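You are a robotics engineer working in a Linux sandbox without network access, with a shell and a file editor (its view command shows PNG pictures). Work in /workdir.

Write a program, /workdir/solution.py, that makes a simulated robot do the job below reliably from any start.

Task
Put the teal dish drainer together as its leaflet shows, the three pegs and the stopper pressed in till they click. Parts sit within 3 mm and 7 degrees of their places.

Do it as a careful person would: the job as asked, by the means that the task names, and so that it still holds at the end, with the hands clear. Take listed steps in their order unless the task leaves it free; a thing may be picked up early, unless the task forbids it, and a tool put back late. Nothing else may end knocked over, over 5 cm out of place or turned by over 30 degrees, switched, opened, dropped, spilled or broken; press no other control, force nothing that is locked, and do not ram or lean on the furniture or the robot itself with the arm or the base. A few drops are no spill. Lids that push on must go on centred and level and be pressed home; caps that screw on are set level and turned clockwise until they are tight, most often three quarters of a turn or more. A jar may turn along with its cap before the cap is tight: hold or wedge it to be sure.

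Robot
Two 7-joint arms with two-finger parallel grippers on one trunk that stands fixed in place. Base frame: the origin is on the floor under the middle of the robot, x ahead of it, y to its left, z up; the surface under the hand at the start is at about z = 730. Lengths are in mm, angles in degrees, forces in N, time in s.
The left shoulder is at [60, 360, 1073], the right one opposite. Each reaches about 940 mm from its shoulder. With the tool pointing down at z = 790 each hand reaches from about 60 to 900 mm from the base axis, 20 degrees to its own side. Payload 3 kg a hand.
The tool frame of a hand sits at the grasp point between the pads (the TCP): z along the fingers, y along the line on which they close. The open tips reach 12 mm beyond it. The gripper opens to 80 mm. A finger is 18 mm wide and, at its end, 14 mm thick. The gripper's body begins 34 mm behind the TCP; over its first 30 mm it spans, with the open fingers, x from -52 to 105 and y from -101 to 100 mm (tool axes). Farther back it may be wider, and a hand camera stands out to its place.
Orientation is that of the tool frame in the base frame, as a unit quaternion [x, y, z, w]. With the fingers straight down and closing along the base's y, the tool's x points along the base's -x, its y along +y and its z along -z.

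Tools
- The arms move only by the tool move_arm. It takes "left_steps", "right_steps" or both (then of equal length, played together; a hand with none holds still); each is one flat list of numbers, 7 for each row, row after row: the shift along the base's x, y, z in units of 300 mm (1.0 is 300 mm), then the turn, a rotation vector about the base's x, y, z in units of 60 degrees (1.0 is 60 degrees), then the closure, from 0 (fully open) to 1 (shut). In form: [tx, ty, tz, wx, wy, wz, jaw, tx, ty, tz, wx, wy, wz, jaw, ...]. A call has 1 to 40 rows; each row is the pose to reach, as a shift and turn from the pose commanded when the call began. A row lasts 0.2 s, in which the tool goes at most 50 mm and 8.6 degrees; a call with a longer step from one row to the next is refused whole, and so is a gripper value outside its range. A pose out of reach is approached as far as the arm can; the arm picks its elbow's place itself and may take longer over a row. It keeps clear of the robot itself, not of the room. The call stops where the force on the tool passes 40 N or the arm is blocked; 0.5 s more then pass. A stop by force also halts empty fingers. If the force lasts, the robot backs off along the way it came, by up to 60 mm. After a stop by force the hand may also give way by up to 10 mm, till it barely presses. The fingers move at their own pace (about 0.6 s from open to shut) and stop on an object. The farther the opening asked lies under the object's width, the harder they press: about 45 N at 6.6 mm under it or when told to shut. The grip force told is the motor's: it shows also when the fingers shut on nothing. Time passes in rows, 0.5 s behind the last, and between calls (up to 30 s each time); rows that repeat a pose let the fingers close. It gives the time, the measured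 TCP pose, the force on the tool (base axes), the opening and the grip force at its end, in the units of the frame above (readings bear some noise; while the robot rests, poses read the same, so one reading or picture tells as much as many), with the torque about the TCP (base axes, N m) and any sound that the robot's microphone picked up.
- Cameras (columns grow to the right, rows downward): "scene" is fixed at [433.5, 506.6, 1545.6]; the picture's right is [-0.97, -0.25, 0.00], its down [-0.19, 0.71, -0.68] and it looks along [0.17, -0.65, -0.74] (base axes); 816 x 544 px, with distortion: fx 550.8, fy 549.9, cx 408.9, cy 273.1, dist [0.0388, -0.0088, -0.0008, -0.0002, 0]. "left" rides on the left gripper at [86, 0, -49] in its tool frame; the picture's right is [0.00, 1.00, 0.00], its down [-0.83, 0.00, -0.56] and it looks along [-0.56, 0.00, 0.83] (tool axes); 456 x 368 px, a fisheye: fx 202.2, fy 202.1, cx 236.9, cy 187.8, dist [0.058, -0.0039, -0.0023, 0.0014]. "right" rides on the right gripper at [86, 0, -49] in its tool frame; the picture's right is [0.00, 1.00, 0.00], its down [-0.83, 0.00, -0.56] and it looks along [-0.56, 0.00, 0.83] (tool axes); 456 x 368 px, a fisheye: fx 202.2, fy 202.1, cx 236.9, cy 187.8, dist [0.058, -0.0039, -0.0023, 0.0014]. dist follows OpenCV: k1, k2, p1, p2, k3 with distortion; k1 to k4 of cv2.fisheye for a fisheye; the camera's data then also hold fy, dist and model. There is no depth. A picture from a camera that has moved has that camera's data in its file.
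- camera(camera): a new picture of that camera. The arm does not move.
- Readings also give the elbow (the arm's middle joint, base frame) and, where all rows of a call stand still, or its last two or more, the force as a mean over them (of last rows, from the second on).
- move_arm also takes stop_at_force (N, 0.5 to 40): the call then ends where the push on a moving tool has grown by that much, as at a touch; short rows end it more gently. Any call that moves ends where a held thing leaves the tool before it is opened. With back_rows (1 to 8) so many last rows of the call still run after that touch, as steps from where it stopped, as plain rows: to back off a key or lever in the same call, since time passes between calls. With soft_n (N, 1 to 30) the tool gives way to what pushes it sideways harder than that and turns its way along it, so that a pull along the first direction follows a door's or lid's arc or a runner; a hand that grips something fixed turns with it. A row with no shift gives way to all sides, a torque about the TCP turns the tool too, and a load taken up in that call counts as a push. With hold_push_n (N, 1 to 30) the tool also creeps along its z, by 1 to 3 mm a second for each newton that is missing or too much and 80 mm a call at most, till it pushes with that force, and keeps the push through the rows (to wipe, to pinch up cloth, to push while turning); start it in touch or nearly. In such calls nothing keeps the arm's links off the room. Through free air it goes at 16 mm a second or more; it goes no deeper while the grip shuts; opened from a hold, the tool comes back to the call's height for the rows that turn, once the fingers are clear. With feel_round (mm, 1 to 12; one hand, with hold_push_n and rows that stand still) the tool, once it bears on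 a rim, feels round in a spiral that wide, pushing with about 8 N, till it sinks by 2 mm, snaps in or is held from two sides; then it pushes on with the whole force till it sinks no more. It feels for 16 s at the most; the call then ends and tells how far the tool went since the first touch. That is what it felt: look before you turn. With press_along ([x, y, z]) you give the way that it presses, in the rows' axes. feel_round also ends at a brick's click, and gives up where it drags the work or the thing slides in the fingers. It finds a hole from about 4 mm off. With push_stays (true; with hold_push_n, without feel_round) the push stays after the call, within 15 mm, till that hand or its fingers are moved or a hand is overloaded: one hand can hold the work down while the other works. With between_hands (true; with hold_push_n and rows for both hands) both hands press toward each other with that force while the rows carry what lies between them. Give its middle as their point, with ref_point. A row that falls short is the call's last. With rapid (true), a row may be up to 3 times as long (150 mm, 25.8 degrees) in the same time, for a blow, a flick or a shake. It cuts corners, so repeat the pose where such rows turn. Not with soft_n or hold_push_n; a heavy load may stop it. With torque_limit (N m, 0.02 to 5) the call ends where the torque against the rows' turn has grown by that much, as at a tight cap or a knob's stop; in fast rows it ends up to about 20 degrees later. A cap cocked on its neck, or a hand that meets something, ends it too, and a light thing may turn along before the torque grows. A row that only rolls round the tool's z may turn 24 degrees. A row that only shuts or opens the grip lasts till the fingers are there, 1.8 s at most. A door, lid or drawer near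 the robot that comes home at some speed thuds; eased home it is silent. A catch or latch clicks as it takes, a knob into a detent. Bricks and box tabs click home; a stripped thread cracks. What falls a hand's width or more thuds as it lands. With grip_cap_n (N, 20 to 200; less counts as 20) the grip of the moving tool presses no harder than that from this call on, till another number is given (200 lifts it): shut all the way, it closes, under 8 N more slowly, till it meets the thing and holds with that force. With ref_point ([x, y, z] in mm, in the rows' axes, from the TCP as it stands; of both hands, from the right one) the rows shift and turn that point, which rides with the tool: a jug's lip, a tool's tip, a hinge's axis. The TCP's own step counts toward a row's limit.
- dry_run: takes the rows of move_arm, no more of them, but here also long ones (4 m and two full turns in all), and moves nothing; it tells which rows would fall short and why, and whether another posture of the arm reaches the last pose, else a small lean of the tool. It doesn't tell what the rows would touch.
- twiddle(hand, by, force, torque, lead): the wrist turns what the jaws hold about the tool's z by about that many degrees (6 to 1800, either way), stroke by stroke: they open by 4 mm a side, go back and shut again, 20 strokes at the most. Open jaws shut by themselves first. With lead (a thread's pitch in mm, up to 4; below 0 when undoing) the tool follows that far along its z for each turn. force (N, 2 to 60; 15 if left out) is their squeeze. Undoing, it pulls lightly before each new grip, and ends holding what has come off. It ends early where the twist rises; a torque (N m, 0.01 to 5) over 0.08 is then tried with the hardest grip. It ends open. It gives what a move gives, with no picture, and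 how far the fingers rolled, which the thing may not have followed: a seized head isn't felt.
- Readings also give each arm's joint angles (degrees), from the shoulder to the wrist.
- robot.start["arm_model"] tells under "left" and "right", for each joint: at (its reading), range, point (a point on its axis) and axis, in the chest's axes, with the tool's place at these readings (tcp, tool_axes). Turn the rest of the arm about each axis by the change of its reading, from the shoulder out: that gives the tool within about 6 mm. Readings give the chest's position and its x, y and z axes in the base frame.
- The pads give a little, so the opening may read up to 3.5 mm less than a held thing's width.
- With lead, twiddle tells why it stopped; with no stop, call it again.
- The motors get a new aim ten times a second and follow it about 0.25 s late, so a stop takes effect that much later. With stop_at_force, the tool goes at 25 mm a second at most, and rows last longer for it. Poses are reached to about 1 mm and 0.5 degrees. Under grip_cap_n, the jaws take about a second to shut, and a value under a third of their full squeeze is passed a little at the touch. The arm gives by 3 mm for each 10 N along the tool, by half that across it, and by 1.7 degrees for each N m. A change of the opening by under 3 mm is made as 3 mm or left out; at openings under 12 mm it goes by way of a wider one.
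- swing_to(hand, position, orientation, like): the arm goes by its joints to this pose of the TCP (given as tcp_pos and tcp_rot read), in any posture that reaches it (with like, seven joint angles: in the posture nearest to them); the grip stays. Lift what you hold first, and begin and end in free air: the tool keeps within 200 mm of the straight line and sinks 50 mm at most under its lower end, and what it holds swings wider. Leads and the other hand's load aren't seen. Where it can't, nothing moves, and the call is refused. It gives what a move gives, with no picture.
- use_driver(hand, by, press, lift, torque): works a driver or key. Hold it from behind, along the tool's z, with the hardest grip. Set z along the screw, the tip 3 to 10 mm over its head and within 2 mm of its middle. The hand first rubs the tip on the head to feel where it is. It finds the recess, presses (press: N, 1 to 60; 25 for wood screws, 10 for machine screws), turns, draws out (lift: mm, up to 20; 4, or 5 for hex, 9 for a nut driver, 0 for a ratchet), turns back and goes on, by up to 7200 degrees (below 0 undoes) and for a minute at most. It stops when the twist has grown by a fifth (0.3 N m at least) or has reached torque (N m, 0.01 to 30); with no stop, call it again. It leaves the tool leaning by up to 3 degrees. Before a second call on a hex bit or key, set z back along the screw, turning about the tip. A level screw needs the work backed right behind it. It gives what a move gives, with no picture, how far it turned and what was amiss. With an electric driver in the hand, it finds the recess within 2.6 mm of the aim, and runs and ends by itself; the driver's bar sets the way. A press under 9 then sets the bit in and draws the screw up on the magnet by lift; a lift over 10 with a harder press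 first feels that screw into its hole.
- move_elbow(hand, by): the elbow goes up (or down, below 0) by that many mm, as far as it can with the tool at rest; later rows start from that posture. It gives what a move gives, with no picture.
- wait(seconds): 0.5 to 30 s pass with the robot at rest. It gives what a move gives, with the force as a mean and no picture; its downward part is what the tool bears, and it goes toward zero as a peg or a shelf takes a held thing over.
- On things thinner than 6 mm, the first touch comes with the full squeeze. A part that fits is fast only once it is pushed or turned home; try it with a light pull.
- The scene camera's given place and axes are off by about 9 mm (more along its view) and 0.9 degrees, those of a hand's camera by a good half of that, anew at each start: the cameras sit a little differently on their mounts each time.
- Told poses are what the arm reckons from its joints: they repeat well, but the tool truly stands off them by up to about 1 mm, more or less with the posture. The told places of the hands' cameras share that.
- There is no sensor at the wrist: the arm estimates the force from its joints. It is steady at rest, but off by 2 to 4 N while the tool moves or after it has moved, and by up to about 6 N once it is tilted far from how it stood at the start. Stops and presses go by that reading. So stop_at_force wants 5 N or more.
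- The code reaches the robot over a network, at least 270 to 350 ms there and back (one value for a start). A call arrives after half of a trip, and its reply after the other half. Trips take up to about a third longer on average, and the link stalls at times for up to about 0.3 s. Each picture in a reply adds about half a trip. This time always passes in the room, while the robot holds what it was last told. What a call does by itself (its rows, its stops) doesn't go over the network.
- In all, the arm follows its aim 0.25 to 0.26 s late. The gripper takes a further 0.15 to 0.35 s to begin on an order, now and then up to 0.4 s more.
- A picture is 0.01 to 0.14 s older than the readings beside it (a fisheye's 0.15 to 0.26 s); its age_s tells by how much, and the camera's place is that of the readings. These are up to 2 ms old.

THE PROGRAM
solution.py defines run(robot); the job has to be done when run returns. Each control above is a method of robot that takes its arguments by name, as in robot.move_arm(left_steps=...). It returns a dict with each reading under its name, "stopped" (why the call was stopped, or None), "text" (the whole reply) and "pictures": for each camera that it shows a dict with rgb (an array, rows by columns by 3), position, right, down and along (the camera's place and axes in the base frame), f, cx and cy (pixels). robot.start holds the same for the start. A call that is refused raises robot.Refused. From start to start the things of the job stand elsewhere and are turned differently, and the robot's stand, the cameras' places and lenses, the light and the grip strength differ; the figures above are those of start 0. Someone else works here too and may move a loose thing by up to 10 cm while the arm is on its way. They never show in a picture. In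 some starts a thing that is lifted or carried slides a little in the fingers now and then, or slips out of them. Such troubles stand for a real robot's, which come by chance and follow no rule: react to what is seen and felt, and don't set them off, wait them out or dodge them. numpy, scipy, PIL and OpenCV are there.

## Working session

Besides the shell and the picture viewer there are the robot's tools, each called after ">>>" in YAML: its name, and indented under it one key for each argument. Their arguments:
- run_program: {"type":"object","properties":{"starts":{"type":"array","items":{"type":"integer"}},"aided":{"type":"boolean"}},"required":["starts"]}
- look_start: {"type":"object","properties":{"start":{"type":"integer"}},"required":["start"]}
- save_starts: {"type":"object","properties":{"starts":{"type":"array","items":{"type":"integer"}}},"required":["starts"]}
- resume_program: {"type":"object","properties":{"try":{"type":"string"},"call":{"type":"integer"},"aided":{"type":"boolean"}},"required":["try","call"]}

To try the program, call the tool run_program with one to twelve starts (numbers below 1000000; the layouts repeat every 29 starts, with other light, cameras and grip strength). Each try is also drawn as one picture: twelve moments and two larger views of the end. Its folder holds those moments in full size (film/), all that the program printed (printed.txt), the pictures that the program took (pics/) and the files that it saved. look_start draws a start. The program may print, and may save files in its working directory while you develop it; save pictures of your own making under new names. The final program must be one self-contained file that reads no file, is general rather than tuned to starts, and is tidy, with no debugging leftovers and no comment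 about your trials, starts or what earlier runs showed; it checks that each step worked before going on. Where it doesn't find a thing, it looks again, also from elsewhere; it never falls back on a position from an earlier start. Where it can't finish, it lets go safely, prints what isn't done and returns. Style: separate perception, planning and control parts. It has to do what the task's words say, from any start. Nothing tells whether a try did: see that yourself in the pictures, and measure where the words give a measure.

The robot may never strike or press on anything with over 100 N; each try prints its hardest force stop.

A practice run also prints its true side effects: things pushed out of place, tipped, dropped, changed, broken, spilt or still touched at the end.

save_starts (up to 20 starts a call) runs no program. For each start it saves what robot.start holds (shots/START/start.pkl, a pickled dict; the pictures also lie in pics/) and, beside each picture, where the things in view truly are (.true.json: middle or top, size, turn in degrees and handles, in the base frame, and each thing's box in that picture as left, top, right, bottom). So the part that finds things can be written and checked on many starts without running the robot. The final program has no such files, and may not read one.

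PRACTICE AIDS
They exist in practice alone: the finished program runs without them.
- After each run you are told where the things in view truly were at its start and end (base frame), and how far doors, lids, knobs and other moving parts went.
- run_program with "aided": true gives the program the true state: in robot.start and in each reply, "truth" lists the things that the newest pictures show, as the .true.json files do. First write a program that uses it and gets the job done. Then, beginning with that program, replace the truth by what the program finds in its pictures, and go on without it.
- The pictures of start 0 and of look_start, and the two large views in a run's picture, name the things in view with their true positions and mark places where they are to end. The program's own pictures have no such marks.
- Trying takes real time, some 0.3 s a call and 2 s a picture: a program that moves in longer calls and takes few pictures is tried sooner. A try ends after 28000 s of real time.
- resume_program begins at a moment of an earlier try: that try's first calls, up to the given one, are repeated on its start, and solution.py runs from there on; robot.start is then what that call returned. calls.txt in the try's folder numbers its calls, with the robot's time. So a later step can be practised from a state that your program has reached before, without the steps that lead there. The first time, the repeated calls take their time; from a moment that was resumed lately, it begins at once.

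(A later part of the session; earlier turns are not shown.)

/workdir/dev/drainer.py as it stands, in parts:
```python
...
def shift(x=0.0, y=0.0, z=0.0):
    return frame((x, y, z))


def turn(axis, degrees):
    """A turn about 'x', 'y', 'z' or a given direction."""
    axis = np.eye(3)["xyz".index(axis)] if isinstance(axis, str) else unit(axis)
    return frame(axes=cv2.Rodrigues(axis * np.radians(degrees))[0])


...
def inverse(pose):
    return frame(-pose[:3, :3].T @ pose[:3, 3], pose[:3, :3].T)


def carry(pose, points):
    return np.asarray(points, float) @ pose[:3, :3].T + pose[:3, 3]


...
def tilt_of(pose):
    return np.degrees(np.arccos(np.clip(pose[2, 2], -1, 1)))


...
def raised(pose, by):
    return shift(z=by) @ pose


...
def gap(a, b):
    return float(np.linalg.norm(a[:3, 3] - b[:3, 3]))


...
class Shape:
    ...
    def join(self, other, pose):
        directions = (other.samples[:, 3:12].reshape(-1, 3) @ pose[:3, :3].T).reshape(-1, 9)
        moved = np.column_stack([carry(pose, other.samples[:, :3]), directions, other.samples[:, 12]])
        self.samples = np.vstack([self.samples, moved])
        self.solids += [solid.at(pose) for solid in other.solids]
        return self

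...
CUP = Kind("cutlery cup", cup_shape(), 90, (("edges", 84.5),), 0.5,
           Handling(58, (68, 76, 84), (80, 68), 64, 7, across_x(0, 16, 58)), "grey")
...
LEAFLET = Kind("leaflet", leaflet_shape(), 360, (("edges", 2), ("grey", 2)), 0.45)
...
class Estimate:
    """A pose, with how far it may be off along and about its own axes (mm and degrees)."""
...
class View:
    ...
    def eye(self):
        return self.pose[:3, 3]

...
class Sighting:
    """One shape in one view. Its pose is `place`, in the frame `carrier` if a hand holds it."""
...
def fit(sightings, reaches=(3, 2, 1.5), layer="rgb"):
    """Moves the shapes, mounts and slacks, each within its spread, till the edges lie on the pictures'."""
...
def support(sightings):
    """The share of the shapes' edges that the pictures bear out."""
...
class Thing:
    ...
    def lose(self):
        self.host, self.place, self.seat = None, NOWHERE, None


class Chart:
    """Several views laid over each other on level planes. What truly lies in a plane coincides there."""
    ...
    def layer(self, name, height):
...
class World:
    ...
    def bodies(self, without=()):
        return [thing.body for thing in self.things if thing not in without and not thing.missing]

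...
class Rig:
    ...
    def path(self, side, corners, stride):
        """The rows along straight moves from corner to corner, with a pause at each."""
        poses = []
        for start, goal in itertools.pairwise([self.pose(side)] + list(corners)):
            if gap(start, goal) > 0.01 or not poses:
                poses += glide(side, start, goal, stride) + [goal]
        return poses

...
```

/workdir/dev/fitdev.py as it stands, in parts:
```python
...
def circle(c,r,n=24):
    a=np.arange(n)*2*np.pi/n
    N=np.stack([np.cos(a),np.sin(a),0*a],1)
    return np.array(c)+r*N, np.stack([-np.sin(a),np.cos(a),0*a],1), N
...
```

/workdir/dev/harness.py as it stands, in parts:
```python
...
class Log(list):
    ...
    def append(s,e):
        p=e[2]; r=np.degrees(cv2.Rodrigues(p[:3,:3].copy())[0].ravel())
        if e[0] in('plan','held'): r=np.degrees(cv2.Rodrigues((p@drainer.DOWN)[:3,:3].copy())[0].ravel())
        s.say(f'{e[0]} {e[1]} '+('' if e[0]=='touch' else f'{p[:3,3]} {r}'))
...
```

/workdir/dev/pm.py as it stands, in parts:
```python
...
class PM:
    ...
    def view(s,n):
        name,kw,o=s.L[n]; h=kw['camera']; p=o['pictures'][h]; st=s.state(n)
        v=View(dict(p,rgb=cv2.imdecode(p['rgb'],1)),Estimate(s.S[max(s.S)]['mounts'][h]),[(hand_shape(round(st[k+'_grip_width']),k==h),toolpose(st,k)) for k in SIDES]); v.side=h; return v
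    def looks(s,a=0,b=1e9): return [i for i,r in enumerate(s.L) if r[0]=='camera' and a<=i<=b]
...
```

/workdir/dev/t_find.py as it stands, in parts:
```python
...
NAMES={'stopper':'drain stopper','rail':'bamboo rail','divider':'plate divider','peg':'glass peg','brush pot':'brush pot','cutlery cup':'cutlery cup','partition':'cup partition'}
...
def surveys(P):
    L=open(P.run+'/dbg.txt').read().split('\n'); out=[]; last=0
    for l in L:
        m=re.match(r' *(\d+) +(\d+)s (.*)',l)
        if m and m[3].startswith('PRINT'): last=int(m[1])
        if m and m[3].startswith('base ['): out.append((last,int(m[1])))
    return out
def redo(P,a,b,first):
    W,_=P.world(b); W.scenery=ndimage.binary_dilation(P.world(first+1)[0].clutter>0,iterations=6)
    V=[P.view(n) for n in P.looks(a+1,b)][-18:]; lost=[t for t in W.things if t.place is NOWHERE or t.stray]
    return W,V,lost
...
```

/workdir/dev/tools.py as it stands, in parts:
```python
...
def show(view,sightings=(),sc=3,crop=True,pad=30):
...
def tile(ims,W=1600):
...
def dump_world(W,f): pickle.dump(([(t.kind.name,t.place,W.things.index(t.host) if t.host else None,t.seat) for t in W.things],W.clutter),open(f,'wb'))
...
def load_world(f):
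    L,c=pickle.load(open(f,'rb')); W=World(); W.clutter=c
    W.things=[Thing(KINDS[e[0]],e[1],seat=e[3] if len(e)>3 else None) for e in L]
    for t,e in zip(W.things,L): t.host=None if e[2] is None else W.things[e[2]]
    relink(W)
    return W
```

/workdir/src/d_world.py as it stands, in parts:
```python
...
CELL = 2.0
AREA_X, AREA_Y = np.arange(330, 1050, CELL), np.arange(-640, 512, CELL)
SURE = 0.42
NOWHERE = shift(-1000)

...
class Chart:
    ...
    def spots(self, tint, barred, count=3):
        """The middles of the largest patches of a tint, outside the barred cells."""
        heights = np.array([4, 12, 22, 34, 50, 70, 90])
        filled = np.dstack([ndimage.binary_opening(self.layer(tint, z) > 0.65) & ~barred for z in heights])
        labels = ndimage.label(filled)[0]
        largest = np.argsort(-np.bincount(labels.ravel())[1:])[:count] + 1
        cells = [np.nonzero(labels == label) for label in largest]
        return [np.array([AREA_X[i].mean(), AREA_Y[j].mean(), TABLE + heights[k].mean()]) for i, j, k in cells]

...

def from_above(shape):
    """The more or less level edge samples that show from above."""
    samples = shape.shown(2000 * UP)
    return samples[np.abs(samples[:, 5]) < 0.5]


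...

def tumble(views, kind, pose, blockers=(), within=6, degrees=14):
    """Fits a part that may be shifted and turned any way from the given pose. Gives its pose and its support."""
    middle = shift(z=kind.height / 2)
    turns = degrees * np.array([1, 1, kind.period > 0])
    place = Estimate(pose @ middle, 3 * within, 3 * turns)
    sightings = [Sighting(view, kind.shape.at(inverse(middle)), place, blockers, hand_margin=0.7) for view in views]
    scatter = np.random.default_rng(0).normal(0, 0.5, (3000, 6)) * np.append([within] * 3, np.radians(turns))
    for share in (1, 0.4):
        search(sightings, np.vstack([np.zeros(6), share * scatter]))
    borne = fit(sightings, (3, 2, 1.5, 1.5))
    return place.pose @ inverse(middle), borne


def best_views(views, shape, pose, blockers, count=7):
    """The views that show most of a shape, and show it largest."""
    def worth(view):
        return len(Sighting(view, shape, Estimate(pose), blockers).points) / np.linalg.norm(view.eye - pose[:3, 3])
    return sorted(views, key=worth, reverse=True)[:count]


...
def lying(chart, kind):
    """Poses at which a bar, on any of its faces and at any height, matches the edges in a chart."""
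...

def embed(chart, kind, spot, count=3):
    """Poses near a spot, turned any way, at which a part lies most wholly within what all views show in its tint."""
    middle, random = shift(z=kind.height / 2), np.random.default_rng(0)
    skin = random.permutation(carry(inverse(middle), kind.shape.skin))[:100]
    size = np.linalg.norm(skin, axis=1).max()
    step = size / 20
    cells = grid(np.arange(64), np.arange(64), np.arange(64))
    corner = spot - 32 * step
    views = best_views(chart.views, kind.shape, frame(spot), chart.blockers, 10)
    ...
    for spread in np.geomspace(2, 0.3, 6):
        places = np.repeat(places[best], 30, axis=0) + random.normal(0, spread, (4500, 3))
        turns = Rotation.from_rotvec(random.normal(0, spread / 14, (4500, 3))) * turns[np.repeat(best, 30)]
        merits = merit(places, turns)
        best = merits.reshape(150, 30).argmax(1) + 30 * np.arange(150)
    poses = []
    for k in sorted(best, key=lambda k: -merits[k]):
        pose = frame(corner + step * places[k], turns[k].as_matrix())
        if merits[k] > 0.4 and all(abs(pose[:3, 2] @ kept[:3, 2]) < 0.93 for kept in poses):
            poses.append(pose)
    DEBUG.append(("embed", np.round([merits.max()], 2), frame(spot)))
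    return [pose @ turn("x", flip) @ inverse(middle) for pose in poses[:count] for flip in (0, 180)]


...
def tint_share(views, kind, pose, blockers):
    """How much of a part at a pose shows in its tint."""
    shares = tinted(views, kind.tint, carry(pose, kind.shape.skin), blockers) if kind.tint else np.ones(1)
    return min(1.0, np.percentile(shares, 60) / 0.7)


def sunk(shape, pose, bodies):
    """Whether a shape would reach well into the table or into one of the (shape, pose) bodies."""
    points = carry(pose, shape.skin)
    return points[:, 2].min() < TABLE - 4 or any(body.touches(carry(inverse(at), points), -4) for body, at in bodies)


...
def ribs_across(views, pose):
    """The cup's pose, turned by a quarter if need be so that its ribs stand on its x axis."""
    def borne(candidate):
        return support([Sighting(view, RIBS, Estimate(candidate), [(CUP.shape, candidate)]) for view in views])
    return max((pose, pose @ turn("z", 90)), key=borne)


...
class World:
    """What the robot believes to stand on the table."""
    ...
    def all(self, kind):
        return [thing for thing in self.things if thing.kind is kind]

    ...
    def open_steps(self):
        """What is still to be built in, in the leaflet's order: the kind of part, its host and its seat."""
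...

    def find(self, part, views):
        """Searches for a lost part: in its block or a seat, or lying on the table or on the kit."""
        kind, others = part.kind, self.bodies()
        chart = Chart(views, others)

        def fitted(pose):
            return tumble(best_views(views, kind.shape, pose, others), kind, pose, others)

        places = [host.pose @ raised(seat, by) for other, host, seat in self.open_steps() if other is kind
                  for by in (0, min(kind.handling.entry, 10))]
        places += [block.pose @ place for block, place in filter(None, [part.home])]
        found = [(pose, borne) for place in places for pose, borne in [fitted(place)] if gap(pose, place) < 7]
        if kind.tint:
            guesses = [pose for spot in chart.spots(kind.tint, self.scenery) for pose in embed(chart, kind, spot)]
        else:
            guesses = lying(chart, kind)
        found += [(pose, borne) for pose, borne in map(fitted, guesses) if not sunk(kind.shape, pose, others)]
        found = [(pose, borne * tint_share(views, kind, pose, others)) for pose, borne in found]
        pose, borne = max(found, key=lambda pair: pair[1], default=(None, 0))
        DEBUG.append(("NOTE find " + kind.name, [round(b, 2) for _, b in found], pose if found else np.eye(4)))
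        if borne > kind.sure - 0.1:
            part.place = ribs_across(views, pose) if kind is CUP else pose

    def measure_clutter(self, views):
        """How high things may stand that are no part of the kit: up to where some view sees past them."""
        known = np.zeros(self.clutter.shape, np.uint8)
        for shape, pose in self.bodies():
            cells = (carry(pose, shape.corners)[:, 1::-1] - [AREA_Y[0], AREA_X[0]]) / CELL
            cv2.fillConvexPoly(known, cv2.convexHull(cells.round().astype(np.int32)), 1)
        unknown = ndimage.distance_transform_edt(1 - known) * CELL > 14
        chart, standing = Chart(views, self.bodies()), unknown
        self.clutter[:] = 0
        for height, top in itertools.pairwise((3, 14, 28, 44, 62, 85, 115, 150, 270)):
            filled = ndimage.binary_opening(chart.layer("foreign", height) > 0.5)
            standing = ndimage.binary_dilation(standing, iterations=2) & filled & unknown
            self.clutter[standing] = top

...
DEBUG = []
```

```bash
cd /workdir; cat build.py; cat dev/t_find.py; cat dev/harness.py; cat dev/sol_dev.py; cat dev/tools.py; ls worlds | tail -20
```

```text
import glob,sys
txt=''.join(open(f).read() for f in sorted(glob.glob('/workdir/src/*.py')))
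open('/workdir/dev/drainer.py','w').write(txt.rstrip()+'\n')
if 'final' in sys.argv: open('/workdir/solution.py','w').write(txt.rstrip()+'\n')
"""t_find.py RUN... : redo every survey that followed a drop, and compare with the truth"""
from pm import *
import re,copy
NAMES={'stopper':'drain stopper','rail':'bamboo rail','divider':'plate divider','peg':'glass peg','brush pot':'brush pot','cutlery cup':'cutlery cup','partition':'cup partition'}
class Q(list):
    pass
def surveys(P):
    L=open(P.run+'/dbg.txt').read().split('\n'); out=[]; last=0
    for l in L:
        m=re.match(r' *(\d+) +(\d+)s (.*)',l)
        if m and m[3].startswith('PRINT'): last=int(m[1])
        if m and m[3].startswith('base ['): out.append((last,int(m[1])))
    return out
def redo(P,a,b,first):
    W,_=P.world(b); W.scenery=ndimage.binary_dilation(P.world(first+1)[0].clutter>0,iterations=6)
    V=[P.view(n) for n in P.looks(a+1,b)][-18:]; lost=[t for t in W.things if t.place is NOWHERE or t.stray]
    return W,V,lost
if __name__=='__main__':
  for arg in sys.argv[1:]:
    run,*sel=arg.split(':'); P=PM(run); S=surveys(P); drainer.DEBUG=D=[]
    for a,b in S[1:]:
        if sel and str(b) not in sel: continue
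        W,V,lost=redo(P,a,b,S[0][1])
        if not lost: continue
        t0=time.time(); del D[:]; W.update(V); o=f'{run[-3:]}:{b} '
        for t in lost:
            T={(tuple(x['centre']),x['tilt']) for n in P.looks(a+1,b) for x in P.L[n][2].get('truth') or [] if x['name']==NAMES[t.kind.name]}
            c=carry(t.pose,(0,0,t.kind.height/2)); tr=min(T,key=lambda e:np.linalg.norm(c-e[0]),default=None)
            o+=f"{t.kind.name} {'MISSING' if t.missing else c.round()} tilt {tilt_of(t.pose):.0f} true {tr} "
        o+=str([(e[1][0],*e[2][:2,3].round()) for e in D if e[0]=='embed'])+str([sorted(e[1])[::-1][:5] for e in D if 'find' in e[0]])
        print(o.replace('np.float64','').replace('.0,',',').replace('.0)',')').replace('0.','.'),f'{time.time()-t0:.0f}s',flush=True); dump_world(W,f'worlds/f{run[:3]}_{run[-3:]}_{b}.pkl')
"""dev wrapper: records all replies (for offline replay) and prints DEBUG entries to dbg.txt"""
import sys,pickle,traceback,time,glob,resource; sys.path.insert(0,'/workdir/dev')
import numpy as np, cv2, drainer
cv2.setNumThreads(1)
np.set_printoptions(precision=1,suppress=True,linewidth=200)
class Log(list):
    def __init__(s,out): s.out=out; s.n=0; s.t=0
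    def append(s,e):
        p=e[2]; r=np.degrees(cv2.Rodrigues(p[:3,:3].copy())[0].ravel())
        if e[0] in('plan','held'): r=np.degrees(cv2.Rodrigues((p@drainer.DOWN)[:3,:3].copy())[0].ravel())
        s.say(f'{e[0]} {e[1]} '+('' if e[0]=='touch' else f'{p[:3,3]} {r}'))
    def say(s,t): print(f'{s.n:4} {s.t:5.0f}s {t}'.replace('np.float64','').replace('np.int64',''),file=s.out,flush=True)
class Rec:
    def __init__(s,robot,log): s.r=robot; s.start=robot.start; s.Refused=robot.Refused; s.f=open('rec.pkl','wb'); s.log=log; pickle.dump(('start',{},dict(robot.start,pictures=None)),s.f)
    def __getattr__(s,name):
        def call(**kw):
            s.log.n+=1; snapshot(s.log.n)
            try: o=getattr(s.r,name)(**kw)
            except s.Refused as e: pickle.dump((name,kw,str(e)),s.f); s.log.say(f'REFUSED {name} {e}'); raise
            k=dict(o); k['pictures']={c:dict(p,rgb=cv2.imencode('.png',p['rgb'])[1]) for c,p in (o.get('pictures') or {}).items()}
            pickle.dump((name,kw,k),s.f); s.f.flush(); note(s.log,name,kw,o); return o
        return call
def note(log,name,kw,o):
    log.t=o.get('time_s',log.t)
    if o.get('heard'): log.say('heard '+str(o['heard']))
    if o.get('stopped') and 'as much as was asked' not in o['stopped']: log.say('STOP '+o['stopped'][:150])
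    if name=='dry_run' and 'every row is in' not in o['text']: log.say('DRY '+o['text'][:200])
ASM=[]; SN=[]
def snapshot(n):
    if not ASM: return
    A=ASM[0]; W=A.world; T=W.things; l=A.load
    if not SN: SN.extend([open('snap.pkl','wb'),None])
    c=W.clutter.astype(np.uint16); same=SN[1] is not None and (c==SN[1]).all(); SN[1]=c
    pickle.dump(dict(n=n,things=[(t.kind.name,t.place,T.index(t.host) if t.host else None,t.seat) for t in T],clutter=None if same else c,
        mounts={h:m.pose for h,m in A.rig.mounts.items()},load=l and (l.side,T.index(l.part),l.grip)),SN[0]); SN[0].flush()
def droppers(log,plan):
    """plan: {(kind name, nth take of that kind): share of the carry at which the jaws open}"""
    import collections; D=drainer; count=collections.Counter(); take=D.Assembly.take; travel=D.Assembly.travel; armed=[]
    def take2(s,side,part,*a,**k):
        take(s,side,part,*a,**k); count[part.kind.name]+=1; armed[:]=[plan[key] for key in [(part.kind.name,count[part.kind.name])] if key in plan]
    def travel2(s,side,goal):
        if not(armed and s.load and s.load.side==side): return travel(s,side,goal)
        share=armed.pop(); rig=s.rig; c=s.way(side,rig.pose(side),goal,rig.width(side),s.load); rig.move(side,c[:1],30); P=rig.path(side,c[1:-1],30); n=max(1,round(share*len(P)))
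        if n>2: rig.play(side,P[:n-2])
        rig.openings[side]=min(80,rig.width(side)+12); rig.play(side,(P[max(0,n-2):n]+[P[n-1]]*4)); rig.jaws(side,0)
        log.say(f'NOTE DROPPED {s.load.part.kind.name} at {rig.pose(side)[:3,3]}'); raise D.Trouble('it was dropped for a test')
    D.Assembly.take=take2; D.Assembly.travel=travel2
def run(robot):
    import os,json
    init=drainer.Assembly.__init__
    def init2(s,r): init(s,r); ASM.append(s)
    drainer.Assembly.__init__=init2
    log=drainer.DEBUG=Log(open('dbg.txt','w'))
    P=eval(open('/workdir/dev/drops.txt').read()).get(int(os.getcwd().split('start')[-1]))
    if P: droppers(log,P)
    def pr(*a): print(f'{log.n} {log.t:.0f}s',*a); log.say('PRINT '+' '.join(map(str,a)))
    drainer.print=pr
    try: drainer.run(Rec(robot,log))
    except Exception: log.say(traceback.format_exc()); print(traceback.format_exc()[-500:])
    log.say(f'cpu {time.process_time():.0f} mem {resource.getrusage(0).ru_maxrss//1024}')
class Done(BaseException): pass
def records(run):
    f=open(run+'/rec.pkl','rb')
    while True:
        try: yield pickle.load(f)
        except EOFError: return
class Replay:
    class Refused(Exception): pass
    def __init__(s,run,log,until=1e9): s.L=list(records(run)); s.start=s.L[0][2]; s.log=log; s.until=until
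    def __getattr__(s,name):
        def call(**kw):
            s.log.n+=1
            if s.log.n>=len(s.L) or s.log.n>s.until: raise Done()
            n,k,o=s.L[s.log.n]
            if n!=name: print('DIVERGED',s.log.n,n,name); raise Done()
            if isinstance(o,str): raise s.Refused(o)
            o=dict(o,pictures={c:dict(p,rgb=cv2.imdecode(p['rgb'],1)) for c,p in o['pictures'].items()}); note(s.log,name,kw,o); return o
        return call
def replay(run,until=1e9,out=sys.stdout):
    log=drainer.DEBUG=Log(out); A=drainer.Assembly(Replay(run,log,until))
    try: A.run()
    except Done: pass
    return A
import os, sys
os.environ['OMP_NUM_THREADS'] = os.environ['OPENBLAS_NUM_THREADS'] = '1'
sys.path.insert(0, '/workdir/dev')
from harness import run
import sys,pickle,time; sys.path.insert(0,'/workdir/dev')
from drainer import *
np.set_printoptions(precision=2,suppress=True,linewidth=160)
def toolpose(st,h): return frame(st[h+'_tcp_pos'],Rotation.from_quat(st[h+'_tcp_rot']).as_matrix())
def survey(run):
    L=pickle.load(open(run+'/log.pkl','rb')); M={h:Estimate(np.eye(4),5,.6) for h in('left','right')}; V=[]; th={}
    for l in L:
        for t in l['truth'] or []: th[(t['name'],tuple(t['centre']))]=t
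        if l['cam']=='scene': continue
        h=l['cam']; v=View(l['pic'],M[h],[(hand_shape(round(l["state"][h+"_grip_width"]),True),toolpose(l['state'],h))]); v.tag=l['tag']; v.side=h; V.append(v)
    return V,M,list(th.values())
def tpose(t): return level(t['centre'][0],t['centre'][1],t['foot_top_z'][0],t['yaw'])
def show(view,sightings=(),sc=3,crop=True,pad=30):
    im=view.picture['rgb'][:,:,::-1].astype(float); im=(255*(im/np.percentile(im,99.8)).clip(0,1)**.8).astype(np.uint8)
    im=cv2.resize(im,None,fx=sc,fy=sc,interpolation=cv2.INTER_CUBIC); Q=[]
    for s in sightings:
        s.select()
        if not len(s.points): continue
        s.match(2.5); q=(s.project()[0]+.5)*sc-.5; Q.append(q)
        for u,w,o in zip(q,s.weights,s.offsets): cv2.circle(im,(int(u[0]*8),int(u[1]*8)),8,(0,255,0) if w>.1 and abs(o)<.8 else (0,0,255),-1,cv2.LINE_AA,3)
    if crop and Q:
        q=np.vstack(Q); a=np.maximum(q.min(0)-pad,0).astype(int); b=(q.max(0)+pad).astype(int); im=im[a[1]:b[1],a[0]:b[0]]
    return im[::-1,::-1].copy()
def tile(ims,W=1600):
    rows=[];cur=[];x=0
    for im in ims:
        if x+im.shape[1]>W and cur: rows.append(cur);cur=[];x=0
        cur.append(im[:,:W]);x+=im.shape[1]
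    rows.append(cur); out=[]
    for r in rows:
        h=max(i.shape[0] for i in r); o=np.zeros((h,W,3),np.uint8); x=0
        for i in r: o[:i.shape[0],x:x+i.shape[1]]=i; x+=i.shape[1]
        out.append(o)
    return np.vstack(out)
def calibrated(run):
    V,M,T=survey(run)
    tb=[t for t in T if t['name']=='drainer base'][0]
    B=Estimate(tpose(tb),(20,20,2),(.05,.05,10))
    fit([Sighting(v,BASE_OUTLINE,B,hand_margin=8) for v in V],(20,12,8,4),'teal')
    for v in V: v.slack=Estimate(np.eye(4),.3,.05)
    fit([Sighting(v,BASE.shape,B) for v in V],(3,2,1.5,1.5))
    for v in V: v.slack=Estimate(v.slack.pose)
    for h in M: M[h].spread[:]=1e-7; M[h].moved[:]=0
    return V,M,T,B
def ortho(v,pose,xs,ys,z,res=.25):
    X=np.arange(xs[0],xs[1],res);Y=np.arange(ys[1],ys[0],-res)
    P=np.dstack([*np.meshgrid(X,Y),np.full((len(Y),len(X)),z)])
    im=look_up(v.picture['rgb'].astype(np.float32),v.project(carry(pose,P)),cv2.INTER_CUBIC)
    return (255*(im/np.percentile(im,99.8)).clip(0,1)**.8).astype(np.uint8)[:,:,::-1].copy()
def build_world(run):
    V,M,T=survey(run); W=World()
    g=Chart([v for v in V if v.tag=='over']).guesses(BASE.shape,BASE.cues,(0,180),1)[0]
    p,b=calibrate(V,g); W.stock(p); W.update(V)
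    return W,T,b
def dump_world(W,f): pickle.dump(([(t.kind.name,t.place,W.things.index(t.host) if t.host else None,t.seat) for t in W.things],W.clutter),open(f,'wb'))
KINDS={k.name:k for k in list(globals().values()) if isinstance(k,Kind)}
def relink(W):
    """homes of the riders: they follow their block in the list"""
    for i,t in enumerate(W.things):
        for j,(k,p) in enumerate(t.kind.riders): W.things[i+1+j].home=(t,p)
        if t.host is None and (t.place[0,3]==-1000 or t.place[2,3]==0): t.place=NOWHERE
        if t.seat is not None: t.seat=min((s for k,_,S in STEPS if k is t.kind for s in S),key=lambda s:gap(s,t.seat))
def load_world(f):
    L,c=pickle.load(open(f,'rb')); W=World(); W.clutter=c
    W.things=[Thing(KINDS[e[0]],e[1],seat=e[3] if len(e)>3 else None) for e in L]
    for t,e in zip(W.things,L): t.host=None if e[2] is None else W.things[e[2]]
    relink(W)
    return W
3.pkl
4.pkl
5.pkl
6.pkl
7.pkl
8.pkl
9.pkl
f023_117_138.pkl
f023_120_226.pkl
f023_120_530.pkl
f023_121_103.pkl
f023_121_150.pkl
f023_121_239.pkl
f023_125_143.pkl
f023_132_437.pkl
f023_132_475.pkl
f023_134_242.pkl
f023_134_461.pkl
f023_138_330.pkl
f023_138_371.pkl
```

```bash
cd /workdir; export OMP_NUM_THREADS=1; cat dev/pm.py; cat > /tmp/s1.py <<'E'
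from t_find import *
ims=[]
for run,b0 in (('023_start121',103),('023_start134',461),('023_start132',437),('023_start138',330)):
    P=PM(run); S=surveys(P); a,b=[s for s in S if s[1]==b0][0]
    W,V,lost=redo(P,a,b,S[0][1])
    for t in lost: t.lose()
    ch=Chart(V,W.bodies())
    hs=[4,12,22,34,50,70,90]
    L=np.dstack([ch.layer('grey',z) for z in hs])
    im=np.dstack([L[...,4:].max(2),L[...,2:4].max(2),L[...,:2].max(2)])
    im=((im>.65)*200+im*50).astype(np.uint8)
    e=W.scenery^ndimage.binary_erosion(W.scenery); im[e]=(0,255,255)
    for shape,pose in W.bodies():
        c=((carry(pose,shape.corners)[:,1::-1]-[AREA_Y[0],AREA_X[0]])/CELL).round().astype(np.int32)
        cv2.polylines(im,[cv2.convexHull(c)],True,(255,128,0),1)
    for t in lost:
        for x in {tuple(x['centre']) for n in P.looks(a+1,b) for x in P.L[n][2].get('truth') or [] if x['name']==NAMES[t.kind.name]}:
            cv2.circle(im,(int((x[1]-AREA_Y[0])/2),int((x[0]-AREA_X[0])/2)),16,(255,0,255),1)
    ims.append(im[::-1,::-1])
cv2.imwrite('v/pm.png',tile(ims,1160))
E
./py /tmp/s1.py
```

```text
"""post-mortem: state and views at any call of a recorded run"""
from tools import *
import harness, drainer, glob
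class PM:
    def __init__(s,run):
        s.run=run=glob.glob('/workdir/runs/'+run+'*')[0]; s.L=list(harness.records(run)); s.S={}; f=open(run+'/snap.pkl','rb'); c=None
        while True:
            try: d=pickle.load(f)
            except EOFError: break
            c=d['clutter']=c if d['clutter'] is None else d['clutter']; s.S[d['n']]=d
        drainer.DEBUG=harness.Log(sys.stdout)
    def world(s,n):
        """world and load as they were just before call n"""
        d=s.S[min(n,max(s.S))]; W=World(); W.clutter=d['clutter'].astype(float); W.things=[Thing(KINDS[k],p.copy(),seat=seat) for k,p,h,seat in d['things']]
        for t,e in zip(W.things,d['things']): t.host=None if e[2] is None else W.things[e[2]]
        relink(W); l=d['load']; return W,l and (l[0],W.things[l[1]],l[2])
    def state(s,n):
        while isinstance(s.L[n][2],str) or s.L[n][0] in('dry_run','camera'): n-=1
        return s.L[n][2]
    def tool(s,n,h): return toolpose(s.state(n),h)
    def view(s,n):
        name,kw,o=s.L[n]; h=kw['camera']; p=o['pictures'][h]; st=s.state(n)
        v=View(dict(p,rgb=cv2.imdecode(p['rgb'],1)),Estimate(s.S[max(s.S)]['mounts'][h]),[(hand_shape(round(st[k+'_grip_width']),k==h),toolpose(st,k)) for k in SIDES]); v.side=h; return v
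    def looks(s,a=0,b=1e9): return [i for i,r in enumerate(s.L) if r[0]=='camera' and a<=i<=b]
    def overlay(s,n,sc=4,what='load',at=None,pad=40):
        v=s.view(n); m=n+1
        while m<len(s.L) and s.L[m][0]=='camera': m+=1
        W,l=s.world(at or m); S=[]; held=[(l[1].kind.shape,s.tool(n,l[0])@inverse(l[2]))] if l else []
        if l: S.append(Sighting(v,held[0][0],Estimate(held[0][1]),W.bodies(),hand_margin=.7))
        if what=='load' and l:
            q=(S[0].project()[0]+.5)*sc if len(S[0].points) else np.array([[200*sc,200*sc]])
        S+=[Sighting(v,t.kind.shape,Estimate(t.pose),W.bodies([t])+held) for t in W.things if not t.missing]
        im=show(v,S,sc,False)[::-1,::-1]
        if what!='all':
            if not(what=='load' and l): q=np.vstack([(v.project(carry(t.pose,t.kind.shape.corners))+.5)*sc for t in W.things if t.kind.name==what and not t.missing])
            a=np.maximum(q.min(0)-pad,0).astype(int); b=(q.max(0)+pad).astype(int); im=im[a[1]:b[1],a[0]:b[0]]
        im=im[::-1,::-1].copy(); cv2.putText(im,f'{n}{v.side[0]}',(2,14),0,.5,(0,255,255),1); return im
if __name__=='__main__':
    P=PM(sys.argv[1]); what,sc=sys.argv[2],float(sys.argv[3]); ns=[]
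    for a in sys.argv[4:]: ns+=P.looks(*map(int,a.split('-'))) if '-' in a else [int(a)]
    cv2.imwrite('/workdir/v/pm.png',tile([P.overlay(n,sc,what) for n in ns],1400))
```

View /workdir/v/pm.png

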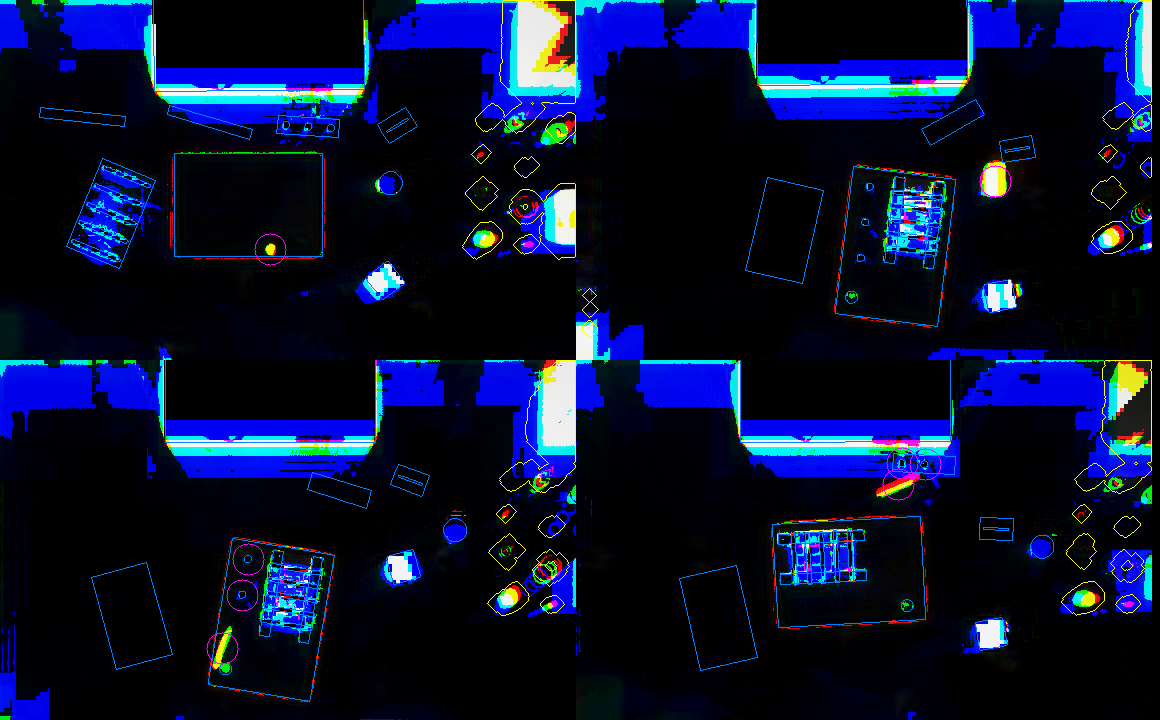

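```bash
cd /workdir; export OMP_NUM_THREADS=1; python3 - <<'E'
import re
s=open('src/d_world.py').read()
s=s.replace('''        heights = np.array([4, 12, 22, 34, 50, 70, 90])
''','''        heights = np.array([4, 12, 21, 30])
''')
s=s.replace('''            guesses = [pose for spot in chart.spots(kind.tint, self.scenery) for pose in embed(chart, kind, spot)]
''','''            barred = self.scenery | footprints([thing.body for thing in self.all(LEAFLET)], 32)
            barred |= footprints([thing.body for thing in self.things if thing.kind.tint == kind.tint], 5)
            barred |= (AREA_X > FAR_EDGE)[:, None]
            guesses = [pose for spot in chart.spots(kind.tint, barred) for pose in embed(chart, kind, spot)]
''')
old=s[s.index("        known = np.zeros(self.clutter.shape, np.uint8)"):s.index("        chart, standing = Chart(views, self.bodies()), unknown")]
s=s.replace(old,"        unknown = ~footprints(self.bodies(), 14)\n")
s=s.replace('''def from_above(shape):''','''def footprints(bodies, margin):
    """The chart's cells that lie under one of the (shape, pose) bodies, or within a margin of it."""
    covered = np.zeros((len(AREA_X), len(AREA_Y)), np.uint8)
    for shape, pose in bodies:
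        cells = (carry(pose, shape.corners)[:, 1::-1] - [AREA_Y[0], AREA_X[0]]) / CELL
        cv2.fillConvexPoly(covered, cv2.convexHull(cells.round().astype(np.int32)), 1)
    return cv2.distanceTransform(1 - covered, cv2.DIST_L2, 5) * CELL <= margin


def from_above(shape):''')
s=s.replace("SURE = 0.42\n","FAR_EDGE = 930.0            # beyond it no hand can pick a fallen part up\nSURE = 0.42\n")
open('src/d_world.py','w').write(s)
E
python3 build.py; (./py dev/t_find.py 023_start121:103:150:239 023_start134:242:461 023_start117:138:208 > /tmp/a.txt 2>&1 &  ./py dev/t_find.py 023_start132:437:475 023_start138:330:371 023_start120:226:530 023_start125:143:379 > /tmp/b.txt 2>&1; wait); cat /tmp/a.txt /tmp/b.txt
```

```text
Still running in the background as job /tmp/bash_jobs.1000/85a3f2ebc19d (pid 6416).
```

```bash
cat /tmp/a.txt /tmp/b.txt
```

```text
121:103 stopper [551. -29. 748.] tilt 61 true ((551, -29, 748), 59) [((.59), (550), (-30)), ((.89), (772), (-586)), ((.81), (474), (-224))][[(.72), .63, .59, .59, .58]] 84s
121:150 stopper [ 777. -598.  761.] tilt 160 true ((551, -29, 748), 59) [((.61), (550), (-30)), ((.76), (772), (-587)), ((.49), (675), (-242))][[.63, .59, .58, .57, .55]] 82s
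121:239 stopper [551. -3. 748.] tilt 61 true ((551, -29, 748), 59) [((.57), (550), (-30)), ((.89), (772), (-586)), ((.82), (475), (-224))][[(.69), (.66), .63, .61, .61]] 78s
134:242 divider [598.  -5. 754.] tilt 92 true ((598, -5, 754), 92) [((.86), (599), (-4)), ((.69), (468), (504)), ((.95), (791), (-603))][[.72, .72, .48, .42, .41]] 69s
134:461 brush pot [ 688. -327.  753.] tilt 88 true ((687, -327, 753), 90) [((.74), (690), (-327)), ((.91), (358), (493)), ((.5), (592), (-150))][[.76, .76, .67, .67, (.3)]] 81s
117:138 rail [66.  7. 759.] tilt 1 true ((660, 70, 759), 0) [][[.75, .57, .57, .57, .55]] 58s
132:437 peg [474.  66. 751.] tilt 99 true ((473, 66, 750), 99) [((.71), (475), (66)), ((.89), (778), (-634)), ((.62), (538), (-43))][[.56, .56, .49, .49, .48]] 83s
132:475 peg [472.  67. 75.] tilt 99 true ((473, 66, 750), 99) [((.69), (475), (66)), ((.91), (605), (-638)), ((.93), (778), (-634))][[.58, .55, .54, .53, .51]] 65s
138:330 peg [ 799. -132.  737.] tilt 91 true ((800, -134, 737), 90) [((.77), (798), (-132)), ((.94), (611), (-636)), ((.96), (779), (-633))][[.73, .64, .5, .49, .48]] 76s
138:371 peg [ 799. -133.  737.] tilt 91 true ((800, -134, 737), 90) [((.73), (799), (-133)), ((.72), (652), (32)), ((.91), (779), (-634))][[.67, .6, .53, .47, .46]] 80s
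120:226 divider [648. -85. 761.] tilt 84 true ((649, -84, 758), 90) [((.83), (651), (-87)), ((.81), (716), (-108)), ((.73), (468), (507))][[.58, .27, .27, .25, .22]] 76s
/workdir/dev/drainer.py:847: RuntimeWarning: overflow encountered in multiply
  return cv2.distanceTransform(1 - covered, cv2.DIST_L2, 5) * CELL <= margin
120:530 partition [ 625. -20.  745.] tilt 79 true ((626, -200, 744), 79) [((.78), (625), (-198)), ((.31), (792), (-548)), ((.32), (632), (-543))][[.79, .79, .69, .69, .5]] 62s
125:143 stopper [502. -58. 748.] tilt 1 true ((503, -58, 747), 0) [((.6), (502), (-58)), ((.62), (770), (-589)), ((.6), (789), (-507))][[(.69), (.69), (.67), .66, .66]] 78s
125:379 divider [614. -23. 754.] tilt 99 true ((615, -22, 754), 100) [((.86), (614), (-25)), ((.65), (637), (99)), ((.91), (771), (-588))][[.68, .68, .68, .44, .43]] 84s
```

```bash
cd /workdir; export OMP_NUM_THREADS=1; python3 - <<'E'
s=open('src/d_world.py').read()
s=s.replace("            barred |= (AREA_X > FAR_EDGE)[:, None]\n","            barred |= (np.abs(AREA_X - 640) > 280)[:, None] | (np.abs(AREA_Y) > 470)\n")
s=s.replace("FAR_EDGE = 930.0            # beyond it no hand can pick a fallen part up\n","")
s=s.replace("cv2.DIST_L2, 5) * CELL <= margin","cv2.DIST_L2, 5) <= margin / CELL")
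s=s.replace('''        found = [(pose, borne * tint_share(views, kind, pose, others)) for pose, borne in found]
''','''        DEBUG.append(("cands", [(pose[:3, 3].round(), round(tilt_of(pose)), round(borne, 2), round(tint_share(views, kind, pose, others), 2)) for pose, borne in found], np.eye(4)))
        found = [(pose, borne * tint_share(views, kind, pose, others)) for pose, borne in found]
''')
open('src/d_world.py','w').write(s)
E
python3 build.py; cat > /tmp/s2.py <<'E'
from t_find import *
ims=[]
for arg in sys.argv[1:]:
    run,b0=arg.split(':'); P=PM(run); S=surveys(P); a,b=[s for s in S if s[1]==int(b0)][0]
    W,V,lost=redo(P,a,b,S[0][1]); drainer.DEBUG=D=[]
    for t in lost: t.lose()
    t0=time.time(); W.find(lost[0],V); print(arg,time.time()-t0)
    for e in D:
        if e[0]=='cands':
            for c in e[1]: print('   ',*c)
    t=lost[0]
    for v in best_views(V,*t.body,W.bodies([t]),5): ims.append(show(v,[Sighting(v,t.kind.shape,Estimate(t.pose),W.bodies([t]))],6,pad=40))
cv2.imwrite('v/pm.png',tile(ims,1300))
E
./py /tmp/s2.py 023_start121:150 023_start125:143
```

```text
023_start121:150 35.064541816711426
    [556. -31. 759.] 152 0.53 0.99
    [552. -30. 737.] 7 0.57 0.95
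    [549. -25. 739.] 29 0.5 1.0
    [559. -35. 754.] 120 0.52 1.0
    [541. -35. 743.] 59 0.53 0.92
    [559. -25. 752.] 109 0.45 1.0
    [ 673. -240.  762.] 91 0.26 0.86
    [ 659. -247.  757.] 75 0.26 0.85
    [ 658. -244.  760.] 89 0.26 0.78
    [ 666. -230.  754.] 86 0.27 0.84
023_start125:143 49.410404682159424
    [502. -58. 739.] 1 0.75 0.92
    [501. -59. 739.] 3 0.77 0.9
    [502. -58. 739.] 1 0.75 0.9
    [503. -60. 763.] 172 0.58 0.98
    [508. -53. 743.] 42 0.54 0.88
    [500. -64. 760.] 151 0.56 1.0
    [496. -53. 745.] 52 0.5 1.0
    [506. -68. 756.] 118 0.51 1.0
```

View /workdir/v/pm.png

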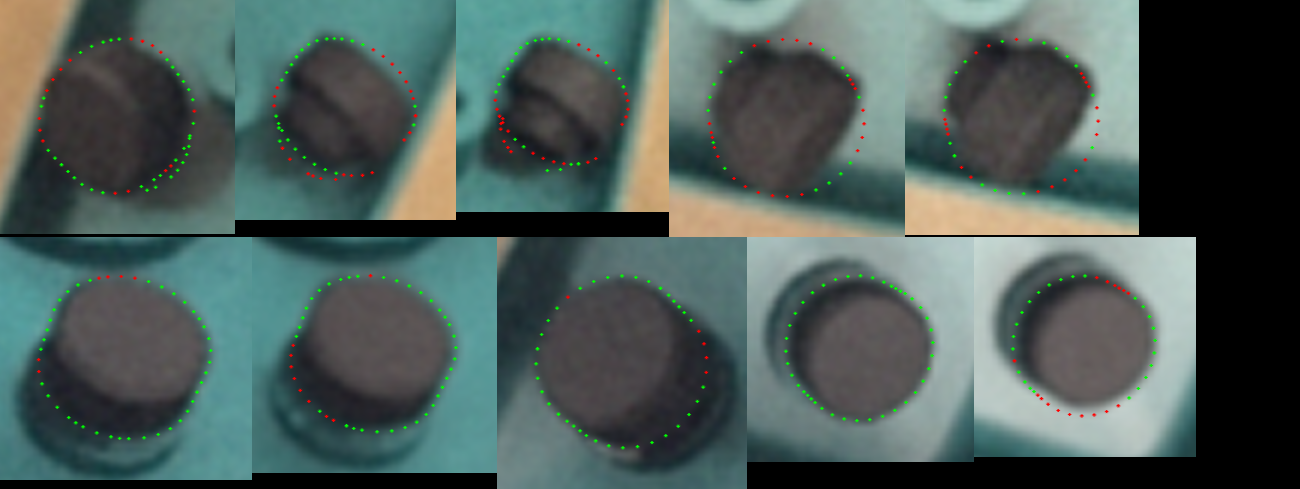

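```bash
cd /workdir; export OMP_NUM_THREADS=1; python3 - <<'E'
s=open('src/d_world.py').read()
s=s.replace('''def tumble(views, kind, pose, blockers=(), within=6, degrees=14):
    """Fits a part that may be shifted and turned any way from the given pose. Gives its pose and its support."""''','''def tumble(views, kind, pose, blockers=(), within=6, degrees=14, trials=3000):
    """Fits a part that may be shifted and turned any way from the given pose. Gives its pose and its support."""''')
s=s.replace("normal(0, 0.5, (3000, 6))","normal(0, 0.5, (trials, 6))")
s=s.replace("def embed(chart, kind, spot, count=3):","def embed(chart, kind, spot, count=12):")
s=s.replace("if merits[k] > 0.4 and all(abs(pose[:3, 2] @ kept[:3, 2]) < 0.93 for kept in poses):","if merits[k] > max(0.4, 0.8 * merits.max()) and all(abs(pose[:3, 2] @ kept[:3, 2]) < 0.9 for kept in poses):")
a=s.index("    def find(self, part, views):"); b=s.index("    def measure_clutter")
s=s[:a]+'''    def find(self, part, views):
        """Searches for a lost part: in its block or a seat, or lying on the table or on the kit."""
        kind, others = part.kind, self.bodies()

        def fitted(pose, trials=3000):
            pose, borne = tumble(best_views(views, kind.shape, pose, others), kind, pose, others, trials=trials)
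            return pose, borne * tint_share(views, kind, pose, others)

        def best_of(fits, count):
            return sorted((fit for fit in fits if not sunk(kind.shape, fit[0], others)), key=lambda fit: -fit[1])[:count]

        places = [host.pose @ raised(seat, by) for other, host, seat in self.open_steps() if other is kind
                  for by in (0, min(kind.handling.entry, 10))]
        places += [block.pose @ place for block, place in filter(None, [part.home])]
        found = [(pose, borne) for place in places for pose, borne in [fitted(place)] if gap(pose, place) < 7]
        rough = best_of((fitted(guess, 200) for guess in self.guesses(kind, Chart(views, others))), 5)
        found += best_of(rough + [fitted(pose) for pose, _ in rough], 3)
        pose, borne = max(found, key=lambda pair: pair[1], default=(None, 0))
        DEBUG.append(("cands", [(pose[:3, 3].round(), round(tilt_of(pose)), round(borne, 2)) for pose, borne in found+rough], np.eye(4)))
        DEBUG.append(("NOTE find " + kind.name, [round(b, 2) for _, b in found], pose if found else np.eye(4)))
        if borne > kind.sure - 0.1:
            part.place = ribs_across(views, pose) if kind is CUP else pose

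    def guesses(self, kind, chart):
        """Poses at which a fallen part may lie."""
        if not kind.tint:
            return lying(chart, kind)
        barred = self.scenery | (np.abs(AREA_X - 640) > 280)[:, None] | (np.abs(AREA_Y) > 470)
        barred |= footprints([thing.body for thing in self.all(LEAFLET)], 32)
        barred |= footprints([thing.body for thing in self.things if thing.kind.tint == kind.tint], 5)
        return [pose for spot in chart.spots(kind.tint, barred) for pose in embed(chart, kind, spot)]

'''+s[b:]
open('src/d_world.py','w').write(s)
E
python3 build.py; cat > dev/t_find2.py <<'E'
"""only World.find, on recorded surveys: RUN:call ..."""
from t_find import *
for arg in sys.argv[1:]:
    run,b0=arg.split(':'); P=PM(run); S=surveys(P); a,b=[s for s in S if s[1]==int(b0)][0]
    W,V,lost=redo(P,a,b,S[0][1]); drainer.DEBUG=D=[]
    f=f'worlds/f{run[:3]}_{run[-3:]}_{b}.pkl'
    import os
    if os.path.exists(f): sc=W.scenery; W2=load_world(f); lost=[W2.things[W.things.index(t)] for t in lost]; W=W2; W.scenery=sc
    for t in lost: t.lose()
    t=lost[0]; t0=time.time(); W.find(t,V)
    T={(tuple(x['centre']),x['tilt']) for n in P.looks(a+1,b) for x in P.L[n][2].get('truth') or [] if x['name']==NAMES[t.kind.name]}
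    c=carry(t.pose,(0,0,t.kind.height/2)); tr=min(T,key=lambda e:np.linalg.norm(c-e[0]),default=None)
    print(arg[-7:],t.kind.name,'MISSING' if t.missing else c.round(),round(tilt_of(t.pose)),'true',tr,f'{time.time()-t0:.0f}s',' '.join(f'{c[1]}:{c[2]}' for e in D if e[0]=='cands' for c in e[1]).replace('0.','.'),flush=True)
    W.measure_clutter(V); dump_world(W,f)
E
(./py dev/t_find2.py 023_start121:{103,150,239} 023_start134:{242,461} 023_start117:{138,208} > /tmp/a.txt 2>&1 &  ./py dev/t_find2.py 023_start132:{437,475} 023_start138:{330,371} 023_start120:{226,530} 023_start125:{143,379} > /tmp/b.txt 2>&1; wait); cat /tmp/a.txt /tmp/b.txt
```

```text
121:103 stopper [551. -29. 748.] 61 true ((551.0, -29.0, 748.0), 59) 64s 61:.72 61:.7 61:.7 61:.7 61:.7 140:.55 27:.54 53:.53
121:150 stopper [551. -29. 748.] 60 true ((551.0, -29.0, 748.0), 59) 46s 60:.72 60:.72 59:.72 60:.72 60:.71 60:.71 58:.57 9:.53
121:239 stopper [551. -30. 748.] 61 true ((551.0, -29.0, 748.0), 59) 58s 11:.04 61:.73 61:.7 61:.7 61:.7 61:.69 59:.6 67:.55 15:.53
134:242 divider [598.  -5. 754.] 92 true ((598.0, -5.0, 754.0), 92) 73s 14:.0 92:.72 92:.72 92:.72 92:.72 92:.72 88:.54 92:.41 32:.34
134:461 brush pot [ 688. -327.  753.] 88 true ((687.0, -327.0, 753.0), 90) 70s 6:.01 88:.76 88:.76 88:.76 88:.76 88:.76 91:.67 91:.66 88:.63
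117:138 rail [660.  70. 759.] 1 true ((660.0, 70.0, 759.0), 0) 25s 37:.29 11:.12 21:.09 1:.75 1:.75 89:.58 1:.75 86:.57 86:.57 1:.57 1:.55
Traceback (most recent call last):
  File "/workdir/dev/t_find2.py", line 10, in <module>
    t=lost[0]; t0=time.time(); W.find(t,V)
      ~~~~^^^
IndexError: list index out of range
132:437 peg [472.  67. 753.] 80 true ((473.0, 66.0, 750.0), 99) 78s 16:.06 10:.1 16:.15 80:.56 100:.56 81:.54 80:.56 100:.56 84:.33 88:.33 36:.3
132:475 peg [472.  67. 750.] 99 true ((473.0, 66.0, 750.0), 99) 61s 7:.07 8:.08 16:.1 99:.58 99:.58 82:.52 99:.58 82:.52 29:.43 46:.39 173:.38
138:330 peg [ 799. -132.  737.] 91 true ((800.0, -134.0, 737.0), 90) 73s 11:.09 91:.73 91:.73 89:.66 91:.73 89:.64 52:.4 84:.4 48:.36
138:371 peg [ 799. -133.  737.] 91 true ((800.0, -134.0, 737.0), 90) 79s 8:.0 13:.04 91:.66 91:.66 88:.61 91:.66 88:.61 140:.38 107:.36 20:.35
120:226 divider [648. -85. 758.] 90 true ((649.0, -84.0, 758.0), 90) 74s 10:.27 10:.06 90:.78 90:.75 91:.75 91:.74 86:.62 80:.52 92:.37 120:.24
120:530 partition [ 625. -200.  745.] 79 true ((626.0, -200.0, 744.0), 79) 26s 79:.79 79:.79 79:.79 79:.79 101:.69 101:.69 100:.34 96:.3
125:143 stopper [502. -58. 748.] 1 true ((503.0, -58.0, 747.0), 0) 51s 1:.69 3:.69 1:.68 3:.67 178:.6 3:.67 175:.6 152:.58 152:.58 56:.55
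125:379 divider [614. -23. 754.] 99 true ((615.0, -22.0, 754.0), 100) 72s 99:.68 99:.68 99:.68 99:.68 99:.49 97:.39 106:.38 98:.37
```

```bash
cd /workdir; export OMP_NUM_THREADS=1; cat > /tmp/s3.py <<'E'
from t_find import *
ims=[]
run,b0=sys.argv[1].split(':'); P=PM(run); S=surveys(P); a,b=[s for s in S if s[1]==int(b0)][0]
V=[P.view(n) for n in P.looks(a+1,b)][-18:]
W=load_world(f'worlds/f{run[:3]}_{run[-3:]}_{b}.pkl'); t=[t for t in W.things if t.stray][0]; O=W.bodies([t])
m=shift(z=t.kind.height/2)
B=best_views(V,*t.body,O,7)
for f in (0,180):
    p,b=tumble(B,t.kind,t.pose@m@turn('x',f)@inverse(m),O); print(tilt_of(p),b,[round(support([Sighting(v,t.kind.shape,Estimate(p),O)]),2) for v in B])
    for v in B[:4]: ims.append(show(v,[Sighting(v,t.kind.shape,Estimate(p),O)],4,pad=30))
cv2.imwrite('v/pm.png',tile(ims,1200))
E
./py /tmp/s3.py 023_start132:437
```

```text
81.41843813472404 0.5415499394998428 [0.54, 0.51, 0.5, 0.46, 0.27, 0.49, 0.73]
100.44110545936887 0.5794440760837738 [0.6, 0.49, 0.46, 0.48, 0.41, 0.55, 0.72]
```

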